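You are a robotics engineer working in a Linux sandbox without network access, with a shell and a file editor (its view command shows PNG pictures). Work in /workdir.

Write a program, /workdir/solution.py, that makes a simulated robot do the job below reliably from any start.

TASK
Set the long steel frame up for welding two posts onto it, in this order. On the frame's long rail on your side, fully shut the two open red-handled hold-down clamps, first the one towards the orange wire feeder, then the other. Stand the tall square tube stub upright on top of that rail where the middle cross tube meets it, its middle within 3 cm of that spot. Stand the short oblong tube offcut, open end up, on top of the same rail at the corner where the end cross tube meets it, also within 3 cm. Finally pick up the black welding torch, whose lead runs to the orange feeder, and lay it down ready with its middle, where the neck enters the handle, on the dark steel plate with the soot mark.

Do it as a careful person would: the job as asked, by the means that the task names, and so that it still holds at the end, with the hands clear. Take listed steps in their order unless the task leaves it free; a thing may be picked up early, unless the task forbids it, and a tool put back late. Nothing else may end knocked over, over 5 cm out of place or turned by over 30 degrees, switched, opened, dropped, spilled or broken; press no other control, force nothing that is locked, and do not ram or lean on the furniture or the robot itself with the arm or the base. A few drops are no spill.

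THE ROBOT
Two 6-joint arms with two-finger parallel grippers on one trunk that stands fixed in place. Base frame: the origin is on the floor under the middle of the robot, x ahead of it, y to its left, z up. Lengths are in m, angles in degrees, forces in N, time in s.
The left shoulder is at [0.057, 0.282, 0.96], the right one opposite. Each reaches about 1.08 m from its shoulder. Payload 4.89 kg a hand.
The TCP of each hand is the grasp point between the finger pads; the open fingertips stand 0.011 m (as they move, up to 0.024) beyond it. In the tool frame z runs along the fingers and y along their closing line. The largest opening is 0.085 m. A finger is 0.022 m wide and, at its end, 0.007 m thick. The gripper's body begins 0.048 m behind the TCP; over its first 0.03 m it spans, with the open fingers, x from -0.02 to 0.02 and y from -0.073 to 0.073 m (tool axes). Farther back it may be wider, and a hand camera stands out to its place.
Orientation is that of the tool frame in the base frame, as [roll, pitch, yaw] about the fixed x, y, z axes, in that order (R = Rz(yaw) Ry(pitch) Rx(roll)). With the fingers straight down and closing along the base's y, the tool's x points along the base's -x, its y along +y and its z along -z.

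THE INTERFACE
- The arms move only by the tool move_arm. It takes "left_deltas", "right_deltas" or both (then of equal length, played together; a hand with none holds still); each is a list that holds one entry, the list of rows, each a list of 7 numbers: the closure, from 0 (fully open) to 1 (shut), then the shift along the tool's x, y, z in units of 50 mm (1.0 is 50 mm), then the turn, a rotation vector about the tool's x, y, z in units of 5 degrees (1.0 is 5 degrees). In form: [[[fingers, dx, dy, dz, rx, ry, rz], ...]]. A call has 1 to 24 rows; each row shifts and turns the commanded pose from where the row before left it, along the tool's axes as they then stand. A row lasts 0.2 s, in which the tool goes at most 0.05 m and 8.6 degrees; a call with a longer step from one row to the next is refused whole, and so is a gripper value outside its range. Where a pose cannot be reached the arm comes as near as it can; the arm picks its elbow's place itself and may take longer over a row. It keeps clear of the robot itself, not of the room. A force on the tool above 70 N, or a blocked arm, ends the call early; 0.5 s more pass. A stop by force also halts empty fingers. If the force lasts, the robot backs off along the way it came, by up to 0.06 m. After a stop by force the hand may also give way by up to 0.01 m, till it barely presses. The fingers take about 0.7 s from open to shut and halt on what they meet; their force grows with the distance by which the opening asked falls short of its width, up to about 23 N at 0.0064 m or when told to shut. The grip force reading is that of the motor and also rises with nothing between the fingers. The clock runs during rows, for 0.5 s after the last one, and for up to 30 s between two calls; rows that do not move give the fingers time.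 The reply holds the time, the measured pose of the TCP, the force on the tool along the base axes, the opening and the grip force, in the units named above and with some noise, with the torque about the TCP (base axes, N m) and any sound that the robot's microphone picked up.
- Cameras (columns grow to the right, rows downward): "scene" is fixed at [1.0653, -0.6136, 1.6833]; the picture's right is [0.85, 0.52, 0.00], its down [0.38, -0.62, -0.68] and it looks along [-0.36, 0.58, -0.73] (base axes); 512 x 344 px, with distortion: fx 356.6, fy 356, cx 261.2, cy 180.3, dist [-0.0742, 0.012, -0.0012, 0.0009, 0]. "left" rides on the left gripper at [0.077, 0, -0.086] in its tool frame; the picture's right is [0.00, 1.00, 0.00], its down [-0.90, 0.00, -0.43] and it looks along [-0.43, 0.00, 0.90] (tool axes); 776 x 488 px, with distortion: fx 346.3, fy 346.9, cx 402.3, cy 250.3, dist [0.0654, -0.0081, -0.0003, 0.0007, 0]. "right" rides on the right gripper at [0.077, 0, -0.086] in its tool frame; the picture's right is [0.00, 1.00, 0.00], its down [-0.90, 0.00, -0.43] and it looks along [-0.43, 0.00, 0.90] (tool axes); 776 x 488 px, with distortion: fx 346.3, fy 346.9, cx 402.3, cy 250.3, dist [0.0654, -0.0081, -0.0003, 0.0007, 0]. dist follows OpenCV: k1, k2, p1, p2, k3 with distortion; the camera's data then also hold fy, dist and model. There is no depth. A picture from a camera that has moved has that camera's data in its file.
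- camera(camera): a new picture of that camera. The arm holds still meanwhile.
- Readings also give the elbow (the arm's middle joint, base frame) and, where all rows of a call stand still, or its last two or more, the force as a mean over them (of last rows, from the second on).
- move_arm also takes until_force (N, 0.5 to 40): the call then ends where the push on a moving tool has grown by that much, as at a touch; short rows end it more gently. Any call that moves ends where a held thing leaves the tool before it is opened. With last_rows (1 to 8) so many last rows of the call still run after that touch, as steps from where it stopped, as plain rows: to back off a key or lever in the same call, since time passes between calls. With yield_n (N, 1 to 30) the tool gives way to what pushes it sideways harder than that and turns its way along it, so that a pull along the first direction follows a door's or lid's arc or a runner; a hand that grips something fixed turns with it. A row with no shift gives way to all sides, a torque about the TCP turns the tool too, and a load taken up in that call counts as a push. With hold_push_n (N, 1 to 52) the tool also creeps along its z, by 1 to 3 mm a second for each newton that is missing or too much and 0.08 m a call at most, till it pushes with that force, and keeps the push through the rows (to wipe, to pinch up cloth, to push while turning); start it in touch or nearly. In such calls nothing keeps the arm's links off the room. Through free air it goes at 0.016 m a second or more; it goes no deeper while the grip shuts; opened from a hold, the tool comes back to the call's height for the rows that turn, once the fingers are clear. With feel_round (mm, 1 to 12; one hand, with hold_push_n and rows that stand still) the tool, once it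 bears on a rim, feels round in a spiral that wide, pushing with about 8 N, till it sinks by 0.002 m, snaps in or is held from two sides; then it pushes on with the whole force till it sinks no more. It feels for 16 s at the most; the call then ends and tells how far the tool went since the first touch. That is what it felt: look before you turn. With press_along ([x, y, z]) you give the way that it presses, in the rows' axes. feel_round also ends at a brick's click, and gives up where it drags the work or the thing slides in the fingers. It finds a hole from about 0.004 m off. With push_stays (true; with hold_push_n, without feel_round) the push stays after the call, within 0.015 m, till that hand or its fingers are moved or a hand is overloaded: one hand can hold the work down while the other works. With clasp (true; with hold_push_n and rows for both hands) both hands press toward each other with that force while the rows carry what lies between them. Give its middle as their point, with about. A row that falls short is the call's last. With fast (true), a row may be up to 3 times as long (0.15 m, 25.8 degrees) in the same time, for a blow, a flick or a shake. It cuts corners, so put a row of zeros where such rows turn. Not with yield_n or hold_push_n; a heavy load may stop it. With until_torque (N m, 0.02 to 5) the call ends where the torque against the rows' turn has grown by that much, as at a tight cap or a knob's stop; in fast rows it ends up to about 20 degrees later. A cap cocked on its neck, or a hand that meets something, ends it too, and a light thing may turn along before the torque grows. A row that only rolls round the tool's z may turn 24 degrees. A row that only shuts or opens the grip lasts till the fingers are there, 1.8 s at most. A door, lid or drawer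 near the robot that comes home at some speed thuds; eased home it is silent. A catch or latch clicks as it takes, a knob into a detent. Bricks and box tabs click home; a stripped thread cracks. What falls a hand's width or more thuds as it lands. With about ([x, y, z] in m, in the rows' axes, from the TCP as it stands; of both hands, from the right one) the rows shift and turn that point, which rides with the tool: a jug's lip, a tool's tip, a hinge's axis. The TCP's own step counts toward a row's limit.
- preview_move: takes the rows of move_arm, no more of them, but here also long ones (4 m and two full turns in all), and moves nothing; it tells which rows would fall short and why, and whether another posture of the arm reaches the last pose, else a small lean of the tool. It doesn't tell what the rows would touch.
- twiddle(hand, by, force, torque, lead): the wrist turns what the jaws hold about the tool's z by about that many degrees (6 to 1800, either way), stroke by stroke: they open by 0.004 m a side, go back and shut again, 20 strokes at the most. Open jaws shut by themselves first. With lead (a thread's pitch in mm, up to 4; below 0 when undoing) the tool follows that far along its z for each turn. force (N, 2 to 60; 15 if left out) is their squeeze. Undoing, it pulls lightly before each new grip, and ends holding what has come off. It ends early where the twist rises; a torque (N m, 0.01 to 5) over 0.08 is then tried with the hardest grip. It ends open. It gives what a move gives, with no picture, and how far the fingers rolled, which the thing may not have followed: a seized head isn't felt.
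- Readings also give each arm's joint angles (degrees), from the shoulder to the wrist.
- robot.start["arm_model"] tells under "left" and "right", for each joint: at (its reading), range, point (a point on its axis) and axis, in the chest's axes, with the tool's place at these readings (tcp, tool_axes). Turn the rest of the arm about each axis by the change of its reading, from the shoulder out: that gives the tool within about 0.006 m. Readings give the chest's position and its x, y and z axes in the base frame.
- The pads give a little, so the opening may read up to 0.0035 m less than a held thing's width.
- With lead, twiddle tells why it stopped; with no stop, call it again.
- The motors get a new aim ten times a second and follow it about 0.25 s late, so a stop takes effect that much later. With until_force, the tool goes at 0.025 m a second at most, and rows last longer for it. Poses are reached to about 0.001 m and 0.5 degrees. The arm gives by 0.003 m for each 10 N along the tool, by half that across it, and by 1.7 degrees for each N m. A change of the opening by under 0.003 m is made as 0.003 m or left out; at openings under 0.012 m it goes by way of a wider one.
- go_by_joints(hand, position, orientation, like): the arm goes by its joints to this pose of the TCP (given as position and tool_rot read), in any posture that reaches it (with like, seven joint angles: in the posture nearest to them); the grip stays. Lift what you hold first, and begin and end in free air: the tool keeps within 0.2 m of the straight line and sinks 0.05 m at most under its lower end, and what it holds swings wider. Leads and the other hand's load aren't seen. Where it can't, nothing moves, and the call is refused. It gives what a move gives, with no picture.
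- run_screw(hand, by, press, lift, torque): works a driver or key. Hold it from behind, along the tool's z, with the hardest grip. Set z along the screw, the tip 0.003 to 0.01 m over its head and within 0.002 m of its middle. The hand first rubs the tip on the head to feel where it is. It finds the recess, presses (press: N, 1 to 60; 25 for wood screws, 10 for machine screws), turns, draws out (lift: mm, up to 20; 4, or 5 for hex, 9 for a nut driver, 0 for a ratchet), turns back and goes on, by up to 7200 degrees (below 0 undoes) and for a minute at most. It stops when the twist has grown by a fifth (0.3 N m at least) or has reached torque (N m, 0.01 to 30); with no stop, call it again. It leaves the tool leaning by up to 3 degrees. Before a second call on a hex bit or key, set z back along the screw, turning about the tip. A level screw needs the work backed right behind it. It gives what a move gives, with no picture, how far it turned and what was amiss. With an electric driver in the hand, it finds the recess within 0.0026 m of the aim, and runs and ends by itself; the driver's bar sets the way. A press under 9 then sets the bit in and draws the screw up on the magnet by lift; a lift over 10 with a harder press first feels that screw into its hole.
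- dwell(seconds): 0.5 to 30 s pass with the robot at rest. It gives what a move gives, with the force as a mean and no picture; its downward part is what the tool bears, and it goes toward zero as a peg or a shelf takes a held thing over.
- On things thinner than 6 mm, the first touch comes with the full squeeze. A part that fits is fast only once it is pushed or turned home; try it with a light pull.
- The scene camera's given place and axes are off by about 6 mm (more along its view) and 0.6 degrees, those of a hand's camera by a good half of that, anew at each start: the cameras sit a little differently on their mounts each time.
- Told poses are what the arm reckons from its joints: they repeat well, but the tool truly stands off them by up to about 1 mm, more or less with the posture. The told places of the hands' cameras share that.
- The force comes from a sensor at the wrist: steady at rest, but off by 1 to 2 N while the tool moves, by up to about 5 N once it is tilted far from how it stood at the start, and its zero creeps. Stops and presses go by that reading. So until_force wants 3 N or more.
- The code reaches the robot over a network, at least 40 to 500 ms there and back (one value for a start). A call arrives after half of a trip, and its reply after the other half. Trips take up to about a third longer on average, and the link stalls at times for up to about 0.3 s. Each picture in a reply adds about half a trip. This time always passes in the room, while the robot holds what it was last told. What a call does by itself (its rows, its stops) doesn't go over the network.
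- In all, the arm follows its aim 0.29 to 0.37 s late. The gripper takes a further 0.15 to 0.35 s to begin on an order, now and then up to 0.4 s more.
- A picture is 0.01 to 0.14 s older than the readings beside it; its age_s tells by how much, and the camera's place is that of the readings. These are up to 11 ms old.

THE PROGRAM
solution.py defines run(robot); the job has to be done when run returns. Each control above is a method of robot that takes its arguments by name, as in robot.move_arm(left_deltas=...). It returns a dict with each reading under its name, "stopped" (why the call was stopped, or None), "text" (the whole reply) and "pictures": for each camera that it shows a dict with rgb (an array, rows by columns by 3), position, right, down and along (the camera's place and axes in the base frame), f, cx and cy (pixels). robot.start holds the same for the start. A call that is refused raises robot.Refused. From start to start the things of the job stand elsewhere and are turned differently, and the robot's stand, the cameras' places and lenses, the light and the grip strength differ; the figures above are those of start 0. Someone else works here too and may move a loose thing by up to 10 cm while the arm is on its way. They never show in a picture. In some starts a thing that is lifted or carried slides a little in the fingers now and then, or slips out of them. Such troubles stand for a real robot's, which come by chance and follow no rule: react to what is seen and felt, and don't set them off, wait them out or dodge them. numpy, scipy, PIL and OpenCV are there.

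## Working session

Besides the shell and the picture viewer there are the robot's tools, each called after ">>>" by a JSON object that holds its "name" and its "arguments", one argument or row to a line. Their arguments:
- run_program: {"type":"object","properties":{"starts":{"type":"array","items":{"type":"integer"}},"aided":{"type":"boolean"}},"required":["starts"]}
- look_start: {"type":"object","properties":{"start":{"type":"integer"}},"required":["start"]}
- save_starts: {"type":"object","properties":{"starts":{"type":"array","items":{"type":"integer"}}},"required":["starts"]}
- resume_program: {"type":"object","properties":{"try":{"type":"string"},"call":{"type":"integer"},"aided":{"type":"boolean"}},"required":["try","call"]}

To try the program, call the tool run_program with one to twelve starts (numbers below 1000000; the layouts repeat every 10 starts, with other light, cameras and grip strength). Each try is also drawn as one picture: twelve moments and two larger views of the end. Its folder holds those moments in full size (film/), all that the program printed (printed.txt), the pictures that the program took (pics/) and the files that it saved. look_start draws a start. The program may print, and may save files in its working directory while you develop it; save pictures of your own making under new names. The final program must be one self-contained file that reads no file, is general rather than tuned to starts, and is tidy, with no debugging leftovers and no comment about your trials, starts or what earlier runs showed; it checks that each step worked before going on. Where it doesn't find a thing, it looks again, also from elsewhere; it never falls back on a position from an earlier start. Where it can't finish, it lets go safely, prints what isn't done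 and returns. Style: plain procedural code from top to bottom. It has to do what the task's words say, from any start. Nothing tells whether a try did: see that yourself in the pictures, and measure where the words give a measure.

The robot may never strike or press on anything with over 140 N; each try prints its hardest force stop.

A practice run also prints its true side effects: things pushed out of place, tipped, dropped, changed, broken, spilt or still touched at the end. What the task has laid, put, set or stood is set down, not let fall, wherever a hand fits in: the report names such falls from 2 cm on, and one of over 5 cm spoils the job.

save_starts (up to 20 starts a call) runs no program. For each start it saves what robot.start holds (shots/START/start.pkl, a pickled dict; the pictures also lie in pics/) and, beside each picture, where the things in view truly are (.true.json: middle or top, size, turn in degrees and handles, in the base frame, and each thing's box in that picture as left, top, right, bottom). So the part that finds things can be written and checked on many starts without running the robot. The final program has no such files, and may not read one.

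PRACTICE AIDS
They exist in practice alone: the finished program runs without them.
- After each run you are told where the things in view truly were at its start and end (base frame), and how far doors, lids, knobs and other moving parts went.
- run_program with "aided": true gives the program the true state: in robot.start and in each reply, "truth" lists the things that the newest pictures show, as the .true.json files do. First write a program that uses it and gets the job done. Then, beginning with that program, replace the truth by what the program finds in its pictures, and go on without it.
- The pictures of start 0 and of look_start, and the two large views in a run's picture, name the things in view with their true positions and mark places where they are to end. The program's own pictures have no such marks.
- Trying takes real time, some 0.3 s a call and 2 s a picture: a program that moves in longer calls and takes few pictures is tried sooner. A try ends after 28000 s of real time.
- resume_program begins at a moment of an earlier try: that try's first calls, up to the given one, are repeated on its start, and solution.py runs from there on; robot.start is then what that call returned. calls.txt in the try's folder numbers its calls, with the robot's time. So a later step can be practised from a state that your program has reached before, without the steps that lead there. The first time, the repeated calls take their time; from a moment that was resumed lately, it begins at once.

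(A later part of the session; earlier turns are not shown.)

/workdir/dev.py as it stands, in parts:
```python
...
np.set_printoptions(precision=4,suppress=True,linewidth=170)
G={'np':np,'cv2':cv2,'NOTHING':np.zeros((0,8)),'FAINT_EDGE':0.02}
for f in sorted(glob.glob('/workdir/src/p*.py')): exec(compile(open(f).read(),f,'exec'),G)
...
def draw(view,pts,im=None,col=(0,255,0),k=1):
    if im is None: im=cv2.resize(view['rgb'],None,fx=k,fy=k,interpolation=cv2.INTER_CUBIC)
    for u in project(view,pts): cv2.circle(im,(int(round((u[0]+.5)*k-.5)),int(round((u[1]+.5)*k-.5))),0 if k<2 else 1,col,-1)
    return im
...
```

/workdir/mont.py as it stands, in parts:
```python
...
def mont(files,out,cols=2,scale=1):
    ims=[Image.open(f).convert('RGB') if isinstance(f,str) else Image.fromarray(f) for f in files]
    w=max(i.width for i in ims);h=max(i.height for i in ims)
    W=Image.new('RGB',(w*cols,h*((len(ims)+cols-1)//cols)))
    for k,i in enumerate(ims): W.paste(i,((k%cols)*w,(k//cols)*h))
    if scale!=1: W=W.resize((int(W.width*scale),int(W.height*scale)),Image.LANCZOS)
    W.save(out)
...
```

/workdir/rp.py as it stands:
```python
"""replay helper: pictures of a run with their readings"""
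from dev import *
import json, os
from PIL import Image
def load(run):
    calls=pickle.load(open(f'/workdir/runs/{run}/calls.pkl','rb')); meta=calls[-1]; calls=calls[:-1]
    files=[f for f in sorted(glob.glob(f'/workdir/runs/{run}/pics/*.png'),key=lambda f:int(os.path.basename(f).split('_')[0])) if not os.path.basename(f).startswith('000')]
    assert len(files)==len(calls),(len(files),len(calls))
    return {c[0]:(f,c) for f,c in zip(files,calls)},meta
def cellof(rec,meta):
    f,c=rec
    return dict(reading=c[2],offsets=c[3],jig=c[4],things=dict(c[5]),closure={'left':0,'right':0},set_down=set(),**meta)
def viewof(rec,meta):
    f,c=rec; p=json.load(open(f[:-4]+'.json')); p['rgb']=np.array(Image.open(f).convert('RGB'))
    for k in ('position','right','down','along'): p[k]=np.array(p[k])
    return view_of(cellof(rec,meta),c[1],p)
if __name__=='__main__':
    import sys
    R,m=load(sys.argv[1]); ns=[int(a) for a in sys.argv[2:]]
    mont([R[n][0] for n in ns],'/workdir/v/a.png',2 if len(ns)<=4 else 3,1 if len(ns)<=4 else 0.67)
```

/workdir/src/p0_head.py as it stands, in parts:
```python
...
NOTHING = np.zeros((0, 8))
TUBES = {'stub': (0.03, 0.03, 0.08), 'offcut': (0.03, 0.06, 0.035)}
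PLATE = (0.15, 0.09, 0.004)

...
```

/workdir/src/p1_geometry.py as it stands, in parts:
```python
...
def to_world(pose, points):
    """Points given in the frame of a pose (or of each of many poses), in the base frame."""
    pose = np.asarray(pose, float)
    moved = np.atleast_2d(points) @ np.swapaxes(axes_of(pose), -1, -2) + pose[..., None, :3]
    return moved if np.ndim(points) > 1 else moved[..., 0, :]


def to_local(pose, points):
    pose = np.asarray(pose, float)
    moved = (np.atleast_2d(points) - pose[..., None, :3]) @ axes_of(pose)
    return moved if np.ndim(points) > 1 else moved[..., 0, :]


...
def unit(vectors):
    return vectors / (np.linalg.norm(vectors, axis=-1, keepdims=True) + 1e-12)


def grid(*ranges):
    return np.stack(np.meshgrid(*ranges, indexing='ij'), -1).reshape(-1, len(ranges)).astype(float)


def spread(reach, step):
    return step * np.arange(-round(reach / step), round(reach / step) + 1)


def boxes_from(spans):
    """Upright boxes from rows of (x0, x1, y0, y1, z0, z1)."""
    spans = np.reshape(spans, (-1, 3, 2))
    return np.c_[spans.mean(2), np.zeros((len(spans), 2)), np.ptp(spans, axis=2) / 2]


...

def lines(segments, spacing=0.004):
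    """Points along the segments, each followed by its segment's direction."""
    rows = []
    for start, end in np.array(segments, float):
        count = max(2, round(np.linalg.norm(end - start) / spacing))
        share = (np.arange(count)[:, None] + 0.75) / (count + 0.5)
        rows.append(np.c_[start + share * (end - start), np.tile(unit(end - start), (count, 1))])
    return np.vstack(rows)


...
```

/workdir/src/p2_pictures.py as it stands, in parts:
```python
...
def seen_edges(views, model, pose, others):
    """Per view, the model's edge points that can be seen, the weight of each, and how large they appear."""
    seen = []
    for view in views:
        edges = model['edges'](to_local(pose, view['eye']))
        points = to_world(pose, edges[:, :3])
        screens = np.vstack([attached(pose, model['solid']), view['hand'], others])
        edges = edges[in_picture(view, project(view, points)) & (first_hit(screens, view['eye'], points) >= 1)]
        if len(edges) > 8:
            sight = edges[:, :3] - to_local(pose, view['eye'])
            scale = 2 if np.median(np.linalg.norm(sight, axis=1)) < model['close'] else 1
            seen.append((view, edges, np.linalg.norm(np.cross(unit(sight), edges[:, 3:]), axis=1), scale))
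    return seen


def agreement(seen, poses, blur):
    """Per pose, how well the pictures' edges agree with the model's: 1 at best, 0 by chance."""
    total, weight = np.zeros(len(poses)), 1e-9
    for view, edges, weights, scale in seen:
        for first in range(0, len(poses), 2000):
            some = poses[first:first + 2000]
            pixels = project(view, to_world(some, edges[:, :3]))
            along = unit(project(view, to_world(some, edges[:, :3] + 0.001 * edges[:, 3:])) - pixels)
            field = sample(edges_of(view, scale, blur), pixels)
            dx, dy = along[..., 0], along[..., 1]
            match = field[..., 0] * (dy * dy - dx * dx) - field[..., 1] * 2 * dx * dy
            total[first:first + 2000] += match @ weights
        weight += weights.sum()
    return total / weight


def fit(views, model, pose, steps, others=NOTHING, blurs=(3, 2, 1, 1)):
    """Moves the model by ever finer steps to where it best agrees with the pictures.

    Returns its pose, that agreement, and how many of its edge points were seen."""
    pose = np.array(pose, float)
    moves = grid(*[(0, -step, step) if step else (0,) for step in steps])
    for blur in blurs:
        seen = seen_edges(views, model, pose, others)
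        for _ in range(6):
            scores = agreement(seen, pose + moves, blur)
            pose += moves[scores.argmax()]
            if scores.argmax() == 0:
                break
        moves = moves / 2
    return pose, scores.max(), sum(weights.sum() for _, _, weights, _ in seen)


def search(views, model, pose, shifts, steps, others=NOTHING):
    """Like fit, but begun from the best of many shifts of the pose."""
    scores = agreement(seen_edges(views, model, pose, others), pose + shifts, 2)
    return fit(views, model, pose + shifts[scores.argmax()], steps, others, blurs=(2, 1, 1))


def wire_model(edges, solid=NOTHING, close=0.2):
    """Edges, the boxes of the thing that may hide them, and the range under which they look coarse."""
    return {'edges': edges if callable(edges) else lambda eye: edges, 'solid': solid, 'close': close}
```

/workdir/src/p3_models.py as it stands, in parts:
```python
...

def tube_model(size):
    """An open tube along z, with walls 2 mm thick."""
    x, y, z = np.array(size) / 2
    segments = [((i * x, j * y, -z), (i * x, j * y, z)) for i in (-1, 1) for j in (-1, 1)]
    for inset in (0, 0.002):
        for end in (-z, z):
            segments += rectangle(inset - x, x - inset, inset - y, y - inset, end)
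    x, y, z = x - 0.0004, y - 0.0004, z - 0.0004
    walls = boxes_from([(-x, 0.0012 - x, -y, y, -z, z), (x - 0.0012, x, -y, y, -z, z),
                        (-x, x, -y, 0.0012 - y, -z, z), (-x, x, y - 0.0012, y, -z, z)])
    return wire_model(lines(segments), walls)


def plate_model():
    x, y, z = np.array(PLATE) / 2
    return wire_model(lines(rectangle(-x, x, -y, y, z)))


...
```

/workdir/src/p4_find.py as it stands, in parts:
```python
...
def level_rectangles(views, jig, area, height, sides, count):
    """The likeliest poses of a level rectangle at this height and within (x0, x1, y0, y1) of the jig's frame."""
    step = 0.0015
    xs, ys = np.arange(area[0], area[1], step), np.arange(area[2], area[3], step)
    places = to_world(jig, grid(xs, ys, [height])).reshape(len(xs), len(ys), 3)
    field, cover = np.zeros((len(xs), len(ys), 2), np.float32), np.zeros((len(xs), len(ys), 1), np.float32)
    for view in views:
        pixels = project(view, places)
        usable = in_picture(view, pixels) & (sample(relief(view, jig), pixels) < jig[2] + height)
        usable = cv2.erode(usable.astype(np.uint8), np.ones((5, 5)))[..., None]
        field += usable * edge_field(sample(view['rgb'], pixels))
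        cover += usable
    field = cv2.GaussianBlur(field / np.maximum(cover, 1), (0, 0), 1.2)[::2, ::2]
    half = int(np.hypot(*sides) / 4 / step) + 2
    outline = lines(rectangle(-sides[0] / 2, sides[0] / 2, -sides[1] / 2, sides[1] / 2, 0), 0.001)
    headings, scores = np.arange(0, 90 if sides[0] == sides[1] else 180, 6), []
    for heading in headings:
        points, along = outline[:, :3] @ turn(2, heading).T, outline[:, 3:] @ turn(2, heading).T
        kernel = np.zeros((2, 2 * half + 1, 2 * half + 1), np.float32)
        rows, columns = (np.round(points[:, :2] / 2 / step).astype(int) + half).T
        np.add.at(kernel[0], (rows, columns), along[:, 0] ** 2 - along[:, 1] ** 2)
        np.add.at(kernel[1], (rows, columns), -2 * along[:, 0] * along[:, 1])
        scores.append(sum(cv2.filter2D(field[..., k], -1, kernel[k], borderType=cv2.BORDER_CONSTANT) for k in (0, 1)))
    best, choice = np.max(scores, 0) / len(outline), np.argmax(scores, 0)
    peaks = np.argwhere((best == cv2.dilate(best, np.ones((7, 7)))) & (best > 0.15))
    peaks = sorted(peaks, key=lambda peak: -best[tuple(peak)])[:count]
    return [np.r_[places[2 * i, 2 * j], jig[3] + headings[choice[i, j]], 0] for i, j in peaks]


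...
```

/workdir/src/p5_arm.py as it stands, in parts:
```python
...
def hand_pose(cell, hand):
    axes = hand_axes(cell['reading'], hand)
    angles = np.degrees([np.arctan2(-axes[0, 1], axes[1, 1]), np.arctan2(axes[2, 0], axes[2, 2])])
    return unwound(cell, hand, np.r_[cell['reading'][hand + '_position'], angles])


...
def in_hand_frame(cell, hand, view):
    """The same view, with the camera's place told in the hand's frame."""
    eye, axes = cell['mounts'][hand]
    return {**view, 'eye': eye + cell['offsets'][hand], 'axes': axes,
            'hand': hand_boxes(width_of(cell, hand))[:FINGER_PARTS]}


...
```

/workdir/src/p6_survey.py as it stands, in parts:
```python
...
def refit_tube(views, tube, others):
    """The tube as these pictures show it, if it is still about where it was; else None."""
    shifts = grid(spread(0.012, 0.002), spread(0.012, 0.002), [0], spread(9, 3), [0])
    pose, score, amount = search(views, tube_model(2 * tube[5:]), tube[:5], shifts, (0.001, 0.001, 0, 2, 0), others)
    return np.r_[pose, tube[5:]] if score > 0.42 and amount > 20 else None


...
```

View /workdir/v/a.png

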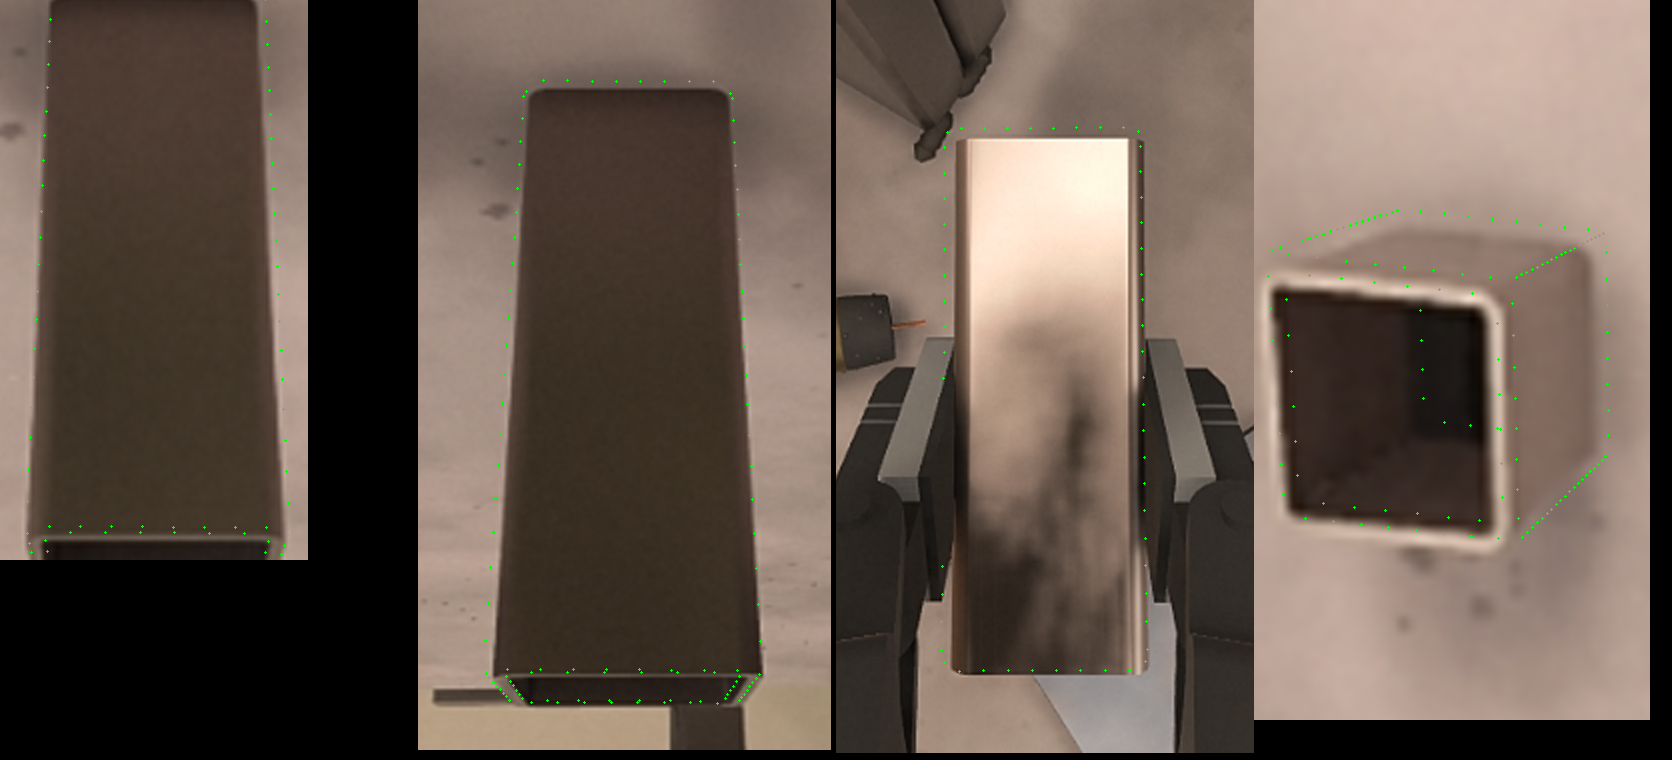

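```bash
cd /workdir && python - <<'E'
import re
s=open('src/p3_models.py').read()
a=s.index('def tube_model'); b=s.index('def plate_model')
s=s[:a]+'''def tube_edges(size, eye):
    """The rims of an open tube along z, and its rounded corners where the eye sees their outline."""
    x, y, z = np.array(size) / 2
    segments = []
    for corner in grid((-1, 1), (-1, 1)):
        centre = corner * (x - TUBE_CORNER, y - TUBE_CORNER)
        aside = unit((centre - eye[:2])[::-1] * (1, -1))
        outward = next((way for way in (aside, -aside) if (way * corner >= 0).all()), unit(corner))
        segments.append([(*(centre + TUBE_CORNER * outward), end) for end in (-z, z)])
    for inset, end in grid((0, TUBE_WALL), (-z, z)):
        for side in (-1, 1):
            segments.append([(side * (x - inset), k * (y - TUBE_CORNER), end) for k in (-1, 1)])
            segments.append([(k * (x - TUBE_CORNER), side * (y - inset), end) for k in (-1, 1)])
    return np.vstack([lines(segments[:4]), lines(segments[4:], 0.003)])


def tube_model(size):
    (x, y, z), (u, v, _) = np.array(size) / 2 - 0.0004, np.array(size) / 2 - TUBE_CORNER
    walls = boxes_from([(-x, -u, -v, v, -z, z), (u, x, -v, v, -z, z), (-u, u, -y, -v, -z, z), (-u, u, v, y, -z, z)])
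    return wire_model(lambda eye: tube_edges(size, eye), walls)


'''+s[b:]
open('src/p3_models.py','w').write(s)
s=open('src/p0_head.py').read()
s=s.replace("PLATE = (","TUBE_WALL, TUBE_CORNER = 0.002, 0.003\nPLATE = (",1)
open('src/p0_head.py','w').write(s)
E
cat > t_fit.py <<'E'
from rp import *
import sys
R,m=load('009_start30')
def true(rec,name):
    for t in rec[1][6]:
        if t['name'].endswith(name): return t
for rc in (0.0025,0.003,0.004):
  G['TUBE_CORNER']=rc; print('corner',rc)
  for n in (71,73,75,146,148,150):
    v=viewof(R[n],m); t=true(R[n],'stub'); c=cellof(R[n],m)
    way=np.array([0.654,-0.448,0.799,-4,0,.015,.015,.04])
    print(n,refit_tube([v],way,NOTHING)[:5]-np.r_[t['centre'],t['yaw']-90,0])
  for n,h,held in ((153,'right',(0,0,-.004,0,-36)),(156,'right',(0,0,-.004,0,-36)),(158,'right',(0,0,-.004,0,-36)),(186,'left',(0,0,-.02,0,-62)),(189,'left',(0,0,-.02,0,-62)),(191,'left',(0,0,-.02,0,-62)),(194,'left',(0,0,-.02,0,-62)),(196,'left',(0,0,-.02,0,-62))):
    c=cellof(R[n],m); v=in_hand_frame(c,h,viewof(R[n],m)); t=true(R[n],'stub'); hp=hand_pose(c,h)
    mod=tube_model((.03,.03,.08)); out=[]
    for reach, step, angle in ((0.006, 0.0015, 6), (0.033, 0.003, 36)):
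        shifts = grid(spread(reach, step), [0], spread(reach, step), [0], spread(angle, angle / 6))
        p,s,a=search([v], mod, np.array(held,float), shifts, (0.001, 0.0005, 0.001, 0, 2)); out.append('%s %.2f %.0f'%(p[[0,1,2,4]],s,a))
    print(n,'true',to_local(hp,np.array(t['centre'])),t['tilt'],'hand tilt %.0f'%hp[4],*out)
E
python t_fit.py
```

```text
corner 0.0025
71 [ 0.0048 -0.0013 -0.001   0.5     0.    ]
73 [ 0.0087 -0.001  -0.001   1.      0.    ]
75 [ 0.0033 -0.001  -0.001  -2.5     0.    ]
146 [ 0.005  -0.0008 -0.001   0.      0.    ]
148 [ 0.0085 -0.0003 -0.001   0.5     0.    ]
150 [ 0.0035  0.0008 -0.001   3.      0.    ]
153 true [-0.0067 -0.0001  0.0017] 0 hand tilt 36 [ -0.0037  -0.0003  -0.005  -34.    ] 0.88 43 [ -0.0027   0.0001  -0.0077 -33.5   ] 0.87 45
156 true [-0.0062 -0.0006  0.0011] 3 hand tilt 33 [ -0.0045  -0.0001  -0.003  -34.    ] 0.78 43 [ -0.0045  -0.0001  -0.003  -34.    ] 0.78 43
158 true [-0.006  -0.0007  0.001 ] 6 hand tilt 30 [ -0.0043   0.      -0.0037 -35.5   ] 0.74 43 [ -0.0043   0.      -0.0037 -35.5   ] 0.74 43
186 true [-0.0023 -0.0003 -0.0188] 90 hand tilt -28 [ -0.001   -0.0001  -0.0205 -56.    ] 0.85 43 [  0.0192  -0.0003  -0.0257 -90.    ] 0.56 80
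189 true [-0.0016  0.0005 -0.019 ] 173 hand tilt 55 [ -0.0013   0.0001  -0.024  -65.5   ] 0.60 58 [ -0.0013   0.0001  -0.024  -65.5   ] 0.60 58
191 true [-0.0021  0.0009 -0.019 ] 179 hand tilt 63 [ -0.001    0.      -0.0205 -57.    ] 0.68 43 [ -0.0005  -0.0001  -0.0423 -76.5   ] 0.65 82
194 true [-0.0021  0.0009 -0.0191] 165 hand tilt 77 [ -0.0008   0.0001  -0.0208 -57.    ] 0.80 43 [  0.       0.0005  -0.025  -63.    ] 0.69 50
196 true [-0.0021  0.0002 -0.0193] 165 hand tilt 77 [ -0.001    0.0003  -0.0205 -57.    ] 0.75 43 [ -0.0003   0.      -0.0242 -61.    ] 0.65 50
corner 0.003
71 [ 0.0045 -0.0013 -0.001   0.5     0.    ]
73 [ 0.0087 -0.001  -0.001   1.      0.    ]
75 [ 0.003 -0.001 -0.001 -2.5    0.   ]
146 [ 0.005  -0.0008 -0.001   0.      0.    ]
148 [ 0.0085 -0.0003 -0.001   0.5     0.    ]
150 [ 0.0035  0.0008 -0.001   3.      0.    ]
153 true [-0.0067 -0.0001  0.0017] 0 hand tilt 36 [ -0.004   -0.0003  -0.0045 -33.5   ] 0.88 43 [ -0.0033   0.0001  -0.0072 -32.5   ] 0.87 45
156 true [-0.0062 -0.0006  0.0011] 3 hand tilt 33 [ -0.0045   0.      -0.003  -34.    ] 0.78 43 [ -0.0045   0.      -0.003  -34.    ] 0.78 43
158 true [-0.006  -0.0007  0.001 ] 6 hand tilt 30 [ -0.0048   0.      -0.003  -34.5   ] 0.74 43 [ -0.0048   0.      -0.003  -34.5   ] 0.74 43
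186 true [-0.0023 -0.0003 -0.0188] 90 hand tilt -28 [ -0.001    0.      -0.0205 -56.5   ] 0.87 43 [  0.019   -0.0003  -0.0252 -90.5   ] 0.57 80
189 true [-0.0016  0.0005 -0.019 ] 173 hand tilt 55 [ -0.0013  -0.0001  -0.0243 -66.    ] 0.62 58 [ -0.0013  -0.0001  -0.0243 -66.    ] 0.62 58
191 true [-0.0021  0.0009 -0.019 ] 179 hand tilt 63 [ -0.001    0.      -0.0205 -57.    ] 0.69 43 [ -0.001   -0.0001  -0.0408 -77.    ] 0.65 82
194 true [-0.0021  0.0009 -0.0191] 165 hand tilt 77 [ -0.0008   0.      -0.0208 -57.    ] 0.80 43 [ -0.0008   0.      -0.0208 -57.    ] 0.80 43
196 true [-0.0021  0.0002 -0.0193] 165 hand tilt 77 [ -0.001    0.0003  -0.0205 -56.5   ] 0.76 43 [ -0.001    0.0003  -0.0205 -56.5   ] 0.76 43
corner 0.004
71 [ 0.0045 -0.0013 -0.001   0.5     0.    ]
73 [ 0.0085 -0.001  -0.001   0.5     0.    ]
75 [ 0.0028 -0.001  -0.001  -3.      0.    ]
146 [ 0.0048 -0.0008 -0.001   0.5     0.    ]
148 [ 0.0082 -0.0005 -0.001  -0.5     0.    ]
150 [ 0.0033 -0.0005 -0.001  -4.      0.    ]
153 true [-0.0067 -0.0001  0.0017] 0 hand tilt 36 [ -0.0043  -0.0003  -0.0043 -33.    ] 0.88 42 [ -0.0043  -0.0003  -0.0042 -33.    ] 0.88 42
156 true [-0.0062 -0.0006  0.0011] 3 hand tilt 33 [ -0.005    0.      -0.0023 -33.    ] 0.79 42 [ -0.005    0.      -0.0023 -33.    ] 0.79 42
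158 true [-0.006  -0.0007  0.001 ] 6 hand tilt 30 [ -0.0048   0.0001  -0.003  -34.5   ] 0.74 42 [ -0.0048   0.0001  -0.003  -34.5   ] 0.74 42
186 true [-0.0023 -0.0003 -0.0188] 90 hand tilt -28 [ -0.001    0.      -0.0205 -56.    ] 0.88 41 [ -0.001    0.      -0.0205 -56.    ] 0.88 41
189 true [-0.0016  0.0005 -0.019 ] 173 hand tilt 55 [ -0.0005  -0.0009  -0.0253 -62.5   ] 0.59 55 [ -0.0005  -0.0009  -0.0253 -62.5   ] 0.59 55
191 true [-0.0021  0.0009 -0.019 ] 179 hand tilt 63 [ -0.001    0.0001  -0.0205 -56.5   ] 0.71 41 [ -0.001   -0.0001  -0.0403 -76.5   ] 0.66 77
194 true [-0.0021  0.0009 -0.0191] 165 hand tilt 77 [ -0.0008   0.0001  -0.0208 -57.    ] 0.80 41 [ -0.0008   0.0001  -0.0208 -57.    ] 0.80 41
196 true [-0.0021  0.0002 -0.0193] 165 hand tilt 77 [ -0.001    0.0003  -0.0205 -57.    ] 0.77 41 [ -0.001    0.0003  -0.0205 -57.    ] 0.77 41
```

```bash
cd /workdir && cat > t_fit2.py <<'E'
from rp import *
R,m=load('009_start30')
ims=[]
for n,h,held in ((186,'left',(0,0,-.02,0,-62)),(194,'left',(0,0,-.02,0,-62)),(189,'left',(0,0,-.02,0,-62))):
    c=cellof(R[n],m); v=in_hand_frame(c,h,viewof(R[n],m)); mod=tube_model((.03,.03,.08))
    for tilt in range(-74,-46,3):
        p0=np.array(held,float); p0[4]=tilt
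        shifts = grid(spread(0.006,0.0005), [0], spread(0.012, 0.0005), [0], [0])
        p,s,a=search([v], mod, p0, shifts, (0.0005, 0.0005, 0.0005, 0, 0)); print(n,p[[0,1,2,4]],'%.2f %.0f'%(s,a))
        if (n,tilt) in ((186,-62),(186,-56),(189,-56)):
            e=seen_edges([v],mod,p,NOTHING)[0][1]
            ims.append(draw(v,to_world(p,e[:,:3]),k=3)[480:1400,950:1500])
mont(ims,'v/a.png',3)
E
python t_fit2.py
```

```text
186 [  0.0001  -0.0003  -0.0356 -74.    ] 0.71 60
186 [  0.0011  -0.0003  -0.0368 -71.    ] 0.73 61
186 [ -0.003    0.0004  -0.018  -68.    ] 0.76 57
186 [ -0.0023   0.0003  -0.0192 -65.    ] 0.79 58
186 [ -0.0019   0.0003  -0.0196 -62.    ] 0.82 57
186 [ -0.0011   0.0001  -0.0204 -59.    ] 0.86 43
186 [ -0.0013  -0.0001  -0.0204 -56.    ] 0.87 43
186 [ -0.001   -0.0003  -0.0205 -53.    ] 0.85 49
186 [ -0.0013  -0.0004  -0.0201 -50.    ] 0.83 48
186 [ -0.0018  -0.0008  -0.0191 -47.    ] 0.83 55
194 [ -0.0008   0.      -0.0306 -74.    ] 0.66 54
194 [ -0.0004   0.      -0.0295 -71.    ] 0.67 53
194 [  0.       0.      -0.0285 -68.    ] 0.67 53
194 [ -0.002    0.0001  -0.0192 -65.    ] 0.71 53
194 [ -0.0016   0.0001  -0.0199 -62.    ] 0.75 53
194 [ -0.001    0.      -0.0205 -59.    ] 0.79 43
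194 [ -0.0008   0.0001  -0.0208 -56.    ] 0.80 43
194 [ -0.0006   0.0001  -0.0208 -53.    ] 0.78 43
194 [ -0.0009   0.0003  -0.0204 -50.    ] 0.75 40
194 [ -0.0013   0.0004  -0.0195 -47.    ] 0.71 55
189 [ -0.0005   0.0004  -0.033  -74.    ] 0.58 59
189 [ -0.0003   0.0005  -0.0311 -71.    ] 0.57 58
189 [ -0.0015   0.      -0.024  -68.    ] 0.60 53
189 [ -0.001    0.      -0.0246 -65.    ] 0.60 59
189 [ -0.0004   0.0005  -0.0255 -62.    ] 0.60 58
189 [ -0.0015   0.      -0.0201 -59.    ] 0.69 43
189 [ -0.001    0.      -0.0205 -56.    ] 0.68 43
189 [ -0.001    0.      -0.0205 -53.    ] 0.66 43
189 [ -0.0013   0.      -0.0201 -50.    ] 0.63 40
189 [ -0.0018   0.0005  -0.0191 -47.    ] 0.63 55
```

View /workdir/v/a.png

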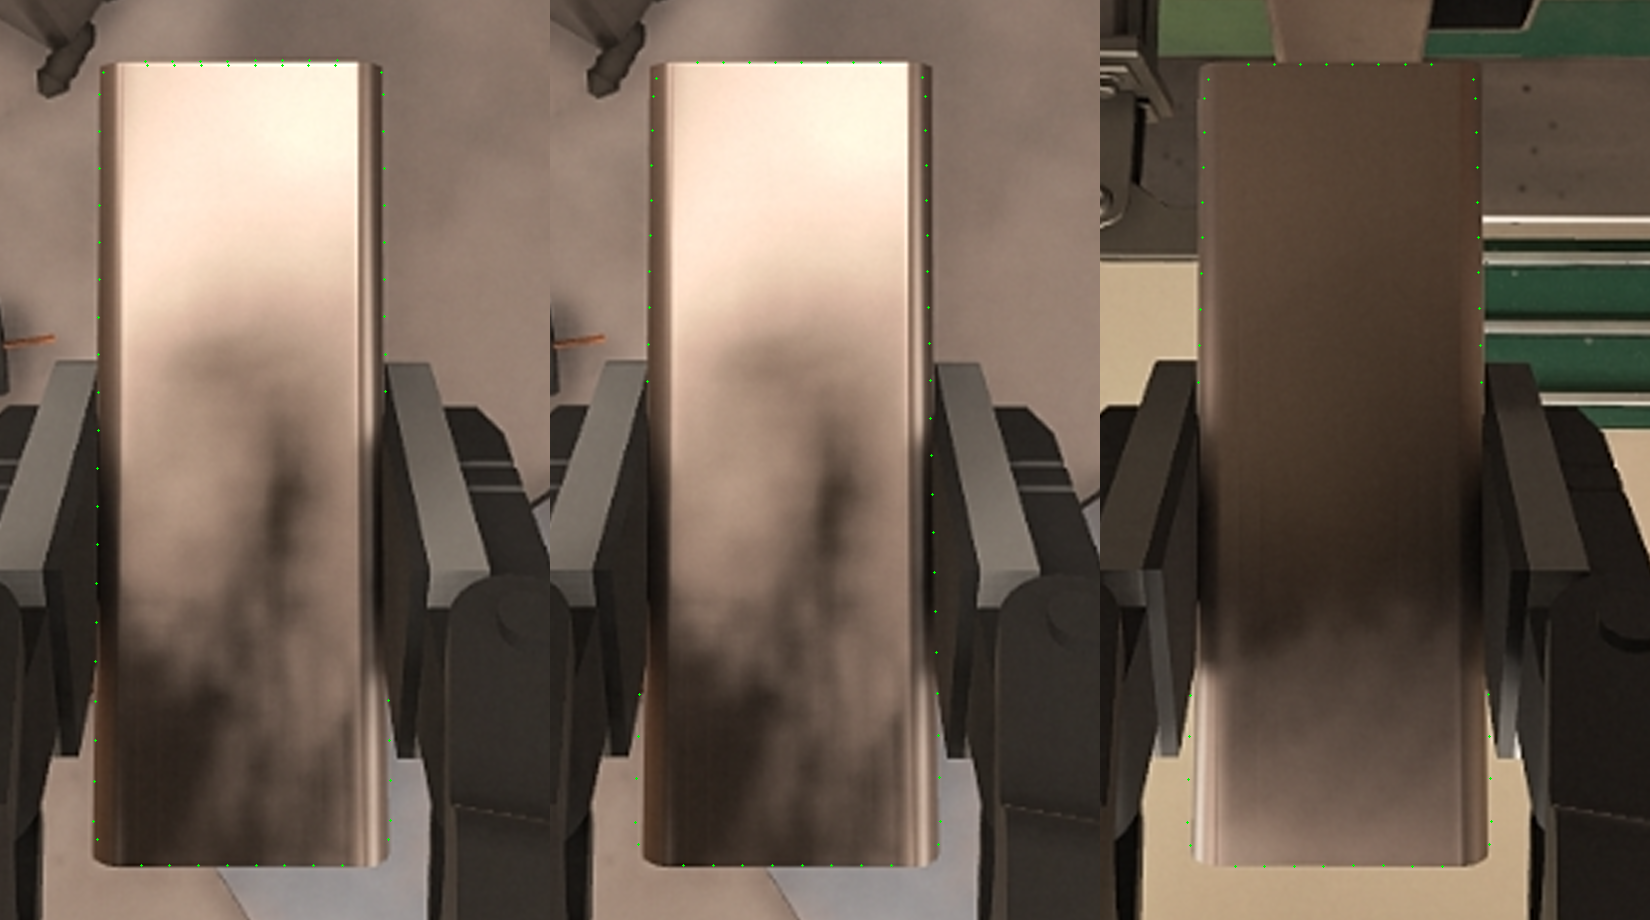

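```bash
cd /workdir && cat > t_fit.py <<'E'
from rp import *
import sys
R,m=load('009_start30')
def true(rec,name):
    for t in rec[1][6]:
        if t['name'].endswith(name): return t
def outline_model(size):
    def edges(eye):
        e=tube_edges(size,eye); h=np.array(size)/2
        inner=(np.abs(e[:,:2])<h[:2]-0.0015).all(1)&(np.abs(e[:,5])<.5)
        return e[~inner]
    return wire_model(edges,tube_model(size)['solid'],close=0)
for close,faint in ((0.2,.02),(0,.02),(0,.05)):
  G['FAINT_EDGE']=faint; print('close',close,faint)
  mod=tube_model((.03,.03,.08)); mod['close']=close
  vs=[]
  for n in (146,148,150):
    v=viewof(R[n],m); t=true(R[n],'stub'); c=cellof(R[n],m); vs.append(v)
    way=np.array([0.654,-0.448,0.799,-4,0])
    shifts = grid(spread(0.012, 0.002), spread(0.012, 0.002), [0], spread(9, 3), [0])
    for vv in ([v],vs):
        p,s,a=search(vv,mod,way,shifts,(.001,.001,.001,2,0)); print(n,p-np.r_[t['centre'],t['yaw']-90,0],'%.2f'%s,end='  ')
    print()
  mod=outline_model((.03,.03,.08)); mod['close']=close
  for n,h,held in ((153,'right',(0,0,-.004,0,-36)),(156,'right',(0,0,-.004,0,-36)),(158,'right',(0,0,-.004,0,-36)),(186,'left',(0,0,-.02,0,-62)),(189,'left',(0,0,-.02,0,-62)),(191,'left',(0,0,-.02,0,-62)),(194,'left',(0,0,-.02,0,-62)),(196,'left',(0,0,-.02,0,-62))):
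    c=cellof(R[n],m); v=in_hand_frame(c,h,viewof(R[n],m)); v['hand']=NOTHING; t=true(R[n],'stub'); hp=hand_pose(c,h)
    out=[]
    for reach, step, angle in ((0.006, 0.001, 6), (0.033, 0.002, 36)):
        shifts = grid(spread(reach, step), [0], spread(reach, step), [0], spread(angle, 3))
        p,s,a=search([v], mod, np.array(held,float), shifts, (0.001, 0.0005, 0.001, 0, 2)); out.append('%s %.2f %.0f'%(p[[0,1,2,4]],s,a))
    print(n,'true',to_local(hp,np.array(t['centre'])),*out)
E
python t_fit.py
```

```text
close 0.2 0.02
146 [ 0.005  -0.0008 -0.001   0.      0.    ] 0.88  146 [ 0.005  -0.0008 -0.001   0.      0.    ] 0.88  
148 [ 0.007  -0.0002 -0.0005  0.5     0.    ] 0.85  148 [ 0.003  -0.0003 -0.0003  0.      0.    ] 0.86  
150 [ 0.0033  0.0008 -0.0008  3.      0.    ] 0.91  150 [ 0.0028 -0.     -0.0003  0.      0.    ] 0.86  
153 true [-0.0067 -0.0001  0.0017] [ -0.004    0.      -0.0033 -36.5   ] 0.88 43 [ -0.0033   0.0001  -0.0072 -32.5   ] 0.87 45
156 true [-0.0062 -0.0006  0.0011] [ -0.0045   0.      -0.003  -34.    ] 0.78 43 [ -0.0045   0.      -0.003  -34.    ] 0.78 43
158 true [-0.006  -0.0007  0.001 ] [ -0.0048   0.      -0.003  -34.5   ] 0.74 43 [ -0.0048   0.      -0.003  -34.5   ] 0.74 43
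186 true [-0.0023 -0.0003 -0.0188] [ -0.001    0.      -0.0205 -57.    ] 0.83 57 [ -0.001    0.      -0.0205 -57.    ] 0.83 57
189 true [-0.0016  0.0005 -0.019 ] [  0.0003   0.0008  -0.0263 -61.    ] 0.61 56 [  0.0003   0.0008  -0.0263 -61.    ] 0.61 56
191 true [-0.0021  0.0009 -0.019 ] [ -0.001    0.      -0.0205 -57.    ] 0.68 57 [ -0.001    0.      -0.0205 -57.    ] 0.68 57
194 true [-0.0021  0.0009 -0.0191] [ -0.001    0.0001  -0.0205 -57.5   ] 0.76 57 [ -0.001    0.0001  -0.0205 -57.5   ] 0.76 57
196 true [-0.0021  0.0002 -0.0193] [ -0.001    0.0001  -0.0205 -57.    ] 0.73 57 [ -0.001    0.0001  -0.0205 -57.    ] 0.73 57
close 0 0.02
146 [ 0.007  -0.0008 -0.0012  0.5     0.    ] 0.90  146 [ 0.007  -0.0008 -0.0012  0.5     0.    ] 0.90  
148 [ 0.005   0.     -0.0003  0.5     0.    ] 0.85  148 [ 0.0055 -0.0005 -0.0005  0.      0.    ] 0.86  
150 [ 0.002   0.0008 -0.      2.      0.    ] 0.92  150 [ 0.0023  0.      0.     -0.5     0.    ] 0.88  
153 true [-0.0067 -0.0001  0.0017] [ -0.0055  -0.0001  -0.003  -31.    ] 0.85 43 [ -0.0055   0.      -0.006  -26.5   ] 0.80 43
156 true [-0.0062 -0.0006  0.0011] [ -0.0057  -0.0001   0.0003 -36.    ] 0.78 42 [ -0.0057  -0.0001  -0.0005 -34.    ] 0.75 41
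158 true [-0.006  -0.0007  0.001 ] [ -0.0057  -0.0001  -0.0018 -32.    ] 0.72 43 [ -0.0057  -0.0001  -0.0018 -32.    ] 0.72 43
186 true [-0.0023 -0.0003 -0.0188] [ -0.0018   0.0001  -0.0198 -61.5   ] 0.83 56 [  0.0105   0.0005  -0.028  -63.5   ] 0.77 56
189 true [-0.0016  0.0005 -0.019 ] [ -0.0015   0.      -0.02   -60.    ] 0.75 56 [ -0.0015   0.      -0.02   -60.    ] 0.75 56
191 true [-0.0021  0.0009 -0.019 ] [ -0.0013   0.0001  -0.0203 -59.5   ] 0.75 56 [ -0.0013   0.0001  -0.0203 -59.5   ] 0.75 56
194 true [-0.0021  0.0009 -0.0191] [ -0.0013   0.      -0.0203 -59.5   ] 0.80 57 [ -0.0013   0.      -0.0203 -59.5   ] 0.80 57
196 true [-0.0021  0.0002 -0.0193] [ -0.0013   0.0001  -0.0203 -59.5   ] 0.78 56 [ -0.0013   0.0001  -0.0203 -59.5   ] 0.78 56
close 0 0.05
146 [ 0.0025 -0.0005 -0.      0.5     0.    ] 0.83  146 [ 0.0025 -0.0005 -0.      0.5     0.    ] 0.83  
148 [ 0.0045  0.     -0.      0.5     0.    ] 0.73  148 [0.002  0.     0.0002 0.5    0.    ] 0.78  
150 [0.0018 0.001  0.0002 3.     0.    ] 0.82  150 [ 0.0023 -0.0003  0.     -2.      0.    ] 0.76  
153 true [-0.0067 -0.0001  0.0017] [ -0.0057  -0.0001   0.0003 -36.    ] 0.79 41 [ -0.0057  -0.0001   0.0003 -36.    ] 0.79 41
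156 true [-0.0062 -0.0006  0.0011] [ -0.0055  -0.0001   0.0005 -38.    ] 0.64 42 [ -0.0055  -0.0001   0.0005 -38.    ] 0.64 42
158 true [-0.006  -0.0007  0.001 ] [ -0.0057   0.       0.0003 -36.    ] 0.54 41 [ -0.006   -0.0001  -0.0008 -33.5   ] 0.52 43
186 true [-0.0023 -0.0003 -0.0188] [  0.0055   0.0004  -0.025  -52.    ] 0.65 57 [  0.0055   0.0004  -0.025  -52.    ] 0.65 57
189 true [-0.0016  0.0005 -0.019 ] [ -0.0018   0.0001  -0.0198 -61.5   ] 0.57 56 [ -0.0018   0.0001  -0.0198 -61.5   ] 0.57 56
191 true [-0.0021  0.0009 -0.019 ] [ -0.0015   0.      -0.02   -60.    ] 0.59 56 [ -0.0015   0.      -0.02   -60.    ] 0.59 56
194 true [-0.0021  0.0009 -0.0191] [ -0.0013   0.0001  -0.0203 -59.5   ] 0.67 56 [ -0.0013   0.0001  -0.0203 -59.5   ] 0.67 56
196 true [-0.0021  0.0002 -0.0193] [ -0.0013   0.0001  -0.0203 -59.5   ] 0.63 56 [ -0.0013   0.0001  -0.0203 -59.5   ] 0.63 56
```

```bash
cd /workdir && python - <<'E'
s=open('src/p1_geometry.py').read()
s=s.replace('''def lines(segments, spacing=0.004):
    """Points along the segments, each followed by its segment's direction."""''','''def lines(segments, spacing=0.004, weight=1):
    """Points along the segments, each followed by its segment's direction and by its weight."""''')
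s=s.replace("np.tile(unit(end - start), (count, 1))])","np.tile([*unit(end - start), weight], (count, 1))])")
open('src/p1_geometry.py','w').write(s)
s=open('src/p2_pictures.py').read()
s=s.replace("seen.append((view, edges, np.linalg.norm(np.cross(unit(sight), edges[:, 3:]), axis=1), scale))","weights = edges[:, 6] * np.linalg.norm(np.cross(unit(sight), edges[:, 3:6]), axis=1)\n            seen.append((view, edges, weights, scale))")
s=s.replace("0.001 * edges[:, 3:]","0.001 * edges[:, 3:6]").replace("weight += weights.sum()","weight += weights.clip(0).sum()")
s=s.replace("sum(weights.sum() for","sum(weights.clip(0).sum() for")
open('src/p2_pictures.py','w').write(s)
s=open('src/p4_find.py').read()
s=s.replace("outline[:, 3:] @","outline[:, 3:6] @")
open('src/p4_find.py','w').write(s)
E
cat > t_fit.py <<'E'
from rp import *
import sys
R,m=load('009_start30')
def true(rec,name):
    for t in rec[1][6]:
        if t['name'].endswith(name): return t
def held_model(size,guard,gw,rw):
    def edges(eye):
        x, y, z = np.array(size) / 2
        sides,guards,rims = [],[],[]
        for corner in grid((-1, 1), (-1, 1)):
            centre = corner * (x - TUBE_CORNER, y - TUBE_CORNER)
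            aside = unit((centre - eye[:2])[::-1] * (1, -1))
            for way in (aside,-aside):
                if (way*corner>=0).all():
                    sides.append([(*(centre + TUBE_CORNER * way), end) for end in (-z, z)])
                    guards.append([(*(centre + (TUBE_CORNER+guard) * way), end) for end in (-z, z)])
        for end in (-z, z):
            for side in (-1, 1):
                rims.append([(side * x, k * (y - TUBE_CORNER), end) for k in (-1, 1)])
                rims.append([(k * (x - TUBE_CORNER), side * y, end) for k in (-1, 1)])
        return np.vstack([lines(sides),lines(guards,weight=-gw),lines(rims,weight=rw)])
    return wire_model(edges,tube_model(size)['solid'],close=0)
for faint,guard,gw,rw in ((.02,.0015,.5,3),(.02,.0015,1,3),(.03,.0015,.7,3)):
  G['FAINT_EDGE']=faint; print(faint,guard,gw,rw)
  mod=held_model((.03,.03,.08),guard,gw,rw)
  for n,h,held in ((153,'right',(0,0,-.004,0,-36)),(156,'right',(0,0,-.004,0,-36)),(158,'right',(0,0,-.004,0,-36)),(186,'left',(0,0,-.02,0,-62)),(189,'left',(0,0,-.02,0,-62)),(191,'left',(0,0,-.02,0,-62)),(194,'left',(0,0,-.02,0,-62)),(196,'left',(0,0,-.02,0,-62))):
    c=cellof(R[n],m); v=in_hand_frame(c,h,viewof(R[n],m)); v['hand']=NOTHING; t=true(R[n],'stub'); hp=hand_pose(c,h)
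    out=[]
    for reach, step, angle in ((0.006, 0.001, 6), (0.033, 0.0015, 36)):
        shifts = grid(spread(reach, step), [0], spread(reach, step), [0], spread(angle, 3))
        p,s,a=search([v], mod, np.array(held,float), shifts, (0.001, 0.0005, 0.001, 0, 2)); out.append('%s %.2f %.0f'%(p[[0,1,2,4]],s,a))
    print(n,'true',to_local(hp,np.array(t['centre'])),*out)
E
time python t_fit.py
```

```text
0.02 0.0015 0.5 3
153 true [-0.0067 -0.0001  0.0017] [ -0.005   -0.0003  -0.0003 -38.5   ] 0.84 52 [ -0.005   -0.0003  -0.0003 -38.5   ] 0.84 52
156 true [-0.0062 -0.0006  0.0011] [ -0.0052  -0.0001  -0.0003 -37.5   ] 0.71 52 [ -0.0053  -0.0001  -0.0003 -37.5   ] 0.71 52
158 true [-0.006  -0.0007  0.001 ] [ -0.005   -0.0001  -0.0013 -37.    ] 0.62 52 [ -0.0052  -0.0001  -0.002  -34.    ] 0.63 54
186 true [-0.0023 -0.0003 -0.0188] [ -0.0018   0.0001  -0.0198 -61.5   ] 0.81 77 [ -0.0018   0.0001  -0.0198 -61.5   ] 0.81 77
189 true [-0.0016  0.0005 -0.019 ] [ -0.0018   0.0001  -0.0198 -61.5   ] 0.72 77 [ -0.0018   0.0001  -0.0198 -61.5   ] 0.72 77
191 true [-0.0021  0.0009 -0.019 ] [ -0.0027   0.      -0.0192 -58.5   ] 0.68 77 [ -0.0015   0.0001  -0.02   -60.5   ] 0.71 77
194 true [-0.0021  0.0009 -0.0191] [ -0.0013   0.      -0.0203 -60.    ] 0.72 77 [ -0.0013   0.      -0.0203 -60.    ] 0.72 77
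196 true [-0.0021  0.0002 -0.0193] [ -0.0013   0.0001  -0.0203 -60.    ] 0.71 77 [ -0.0013   0.0001  -0.0203 -60.    ] 0.71 77
0.02 0.0015 1 3
153 true [-0.0067 -0.0001  0.0017] [ -0.005   -0.0001   0.     -39.    ] 0.81 52 [ -0.005   -0.0001   0.     -39.    ] 0.81 52
156 true [-0.0062 -0.0006  0.0011] [ -0.005   -0.0001  -0.0005 -39.    ] 0.64 52 [ -0.0265   0.0006   0.0092 -43.    ] 0.64 52
158 true [-0.006  -0.0007  0.001 ] [ -0.005    0.      -0.0003 -40.    ] 0.57 52 [ -0.005    0.       0.0003 -41.5   ] 0.56 52
186 true [-0.0023 -0.0003 -0.0188] [ -0.0018   0.0001  -0.0198 -61.5   ] 0.76 77 [ -0.0018   0.0001  -0.0198 -61.5   ] 0.76 77
189 true [-0.0016  0.0005 -0.019 ] [ -0.0018   0.0001  -0.0198 -61.5   ] 0.70 77 [ -0.0018   0.0001  -0.0198 -61.5   ] 0.69 77
191 true [-0.0021  0.0009 -0.019 ] [ -0.003   0.     -0.019 -58.5  ] 0.66 77 [ -0.0018   0.0001  -0.0198 -61.5   ] 0.68 77
194 true [-0.0021  0.0009 -0.0191] [ -0.0013   0.      -0.0203 -60.5   ] 0.65 77 [ -0.0013   0.      -0.0203 -60.5   ] 0.65 77
196 true [-0.0021  0.0002 -0.0193] [ -0.0015   0.0001  -0.02   -61.    ] 0.65 77 [ -0.0015   0.0001  -0.02   -61.    ] 0.65 77
0.03 0.0015 0.7 3
153 true [-0.0067 -0.0001  0.0017] [ -0.005   -0.0001   0.     -38.    ] 0.80 52 [ -0.005   -0.0001   0.     -38.    ] 0.80 52
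156 true [-0.0062 -0.0006  0.0011] [ -0.005   -0.0001  -0.0005 -39.    ] 0.64 52 [ -0.025    0.0003  -0.0013 -77.    ] 0.42 74
158 true [-0.006  -0.0007  0.001 ] [ -0.0052  -0.0001  -0.001  -36.    ] 0.52 52 [ -0.0053  -0.0001  -0.001  -36.    ] 0.52 52
186 true [-0.0023 -0.0003 -0.0188] [ -0.0018   0.0001  -0.0198 -61.5   ] 0.76 77 [ -0.0018   0.0001  -0.0198 -61.5   ] 0.76 77
189 true [-0.0016  0.0005 -0.019 ] [ -0.0018   0.0001  -0.0198 -61.5   ] 0.65 77 [ -0.0018   0.0001  -0.0198 -61.5   ] 0.65 77
191 true [-0.0021  0.0009 -0.019 ] [ -0.0027   0.      -0.0192 -58.5   ] 0.62 77 [ -0.0015   0.0001  -0.02   -60.5   ] 0.65 77
194 true [-0.0021  0.0009 -0.0191] [ -0.0013   0.0001  -0.0203 -60.    ] 0.65 77 [ -0.0013   0.0001  -0.0203 -60.    ] 0.65 77
196 true [-0.0021  0.0002 -0.0193] [ -0.0013   0.0001  -0.0203 -60.    ] 0.63 77 [ -0.0013   0.0001  -0.0203 -60.    ] 0.63 77
real	0m45.525s
user	0m43.838s
sys	0m2.832s
```

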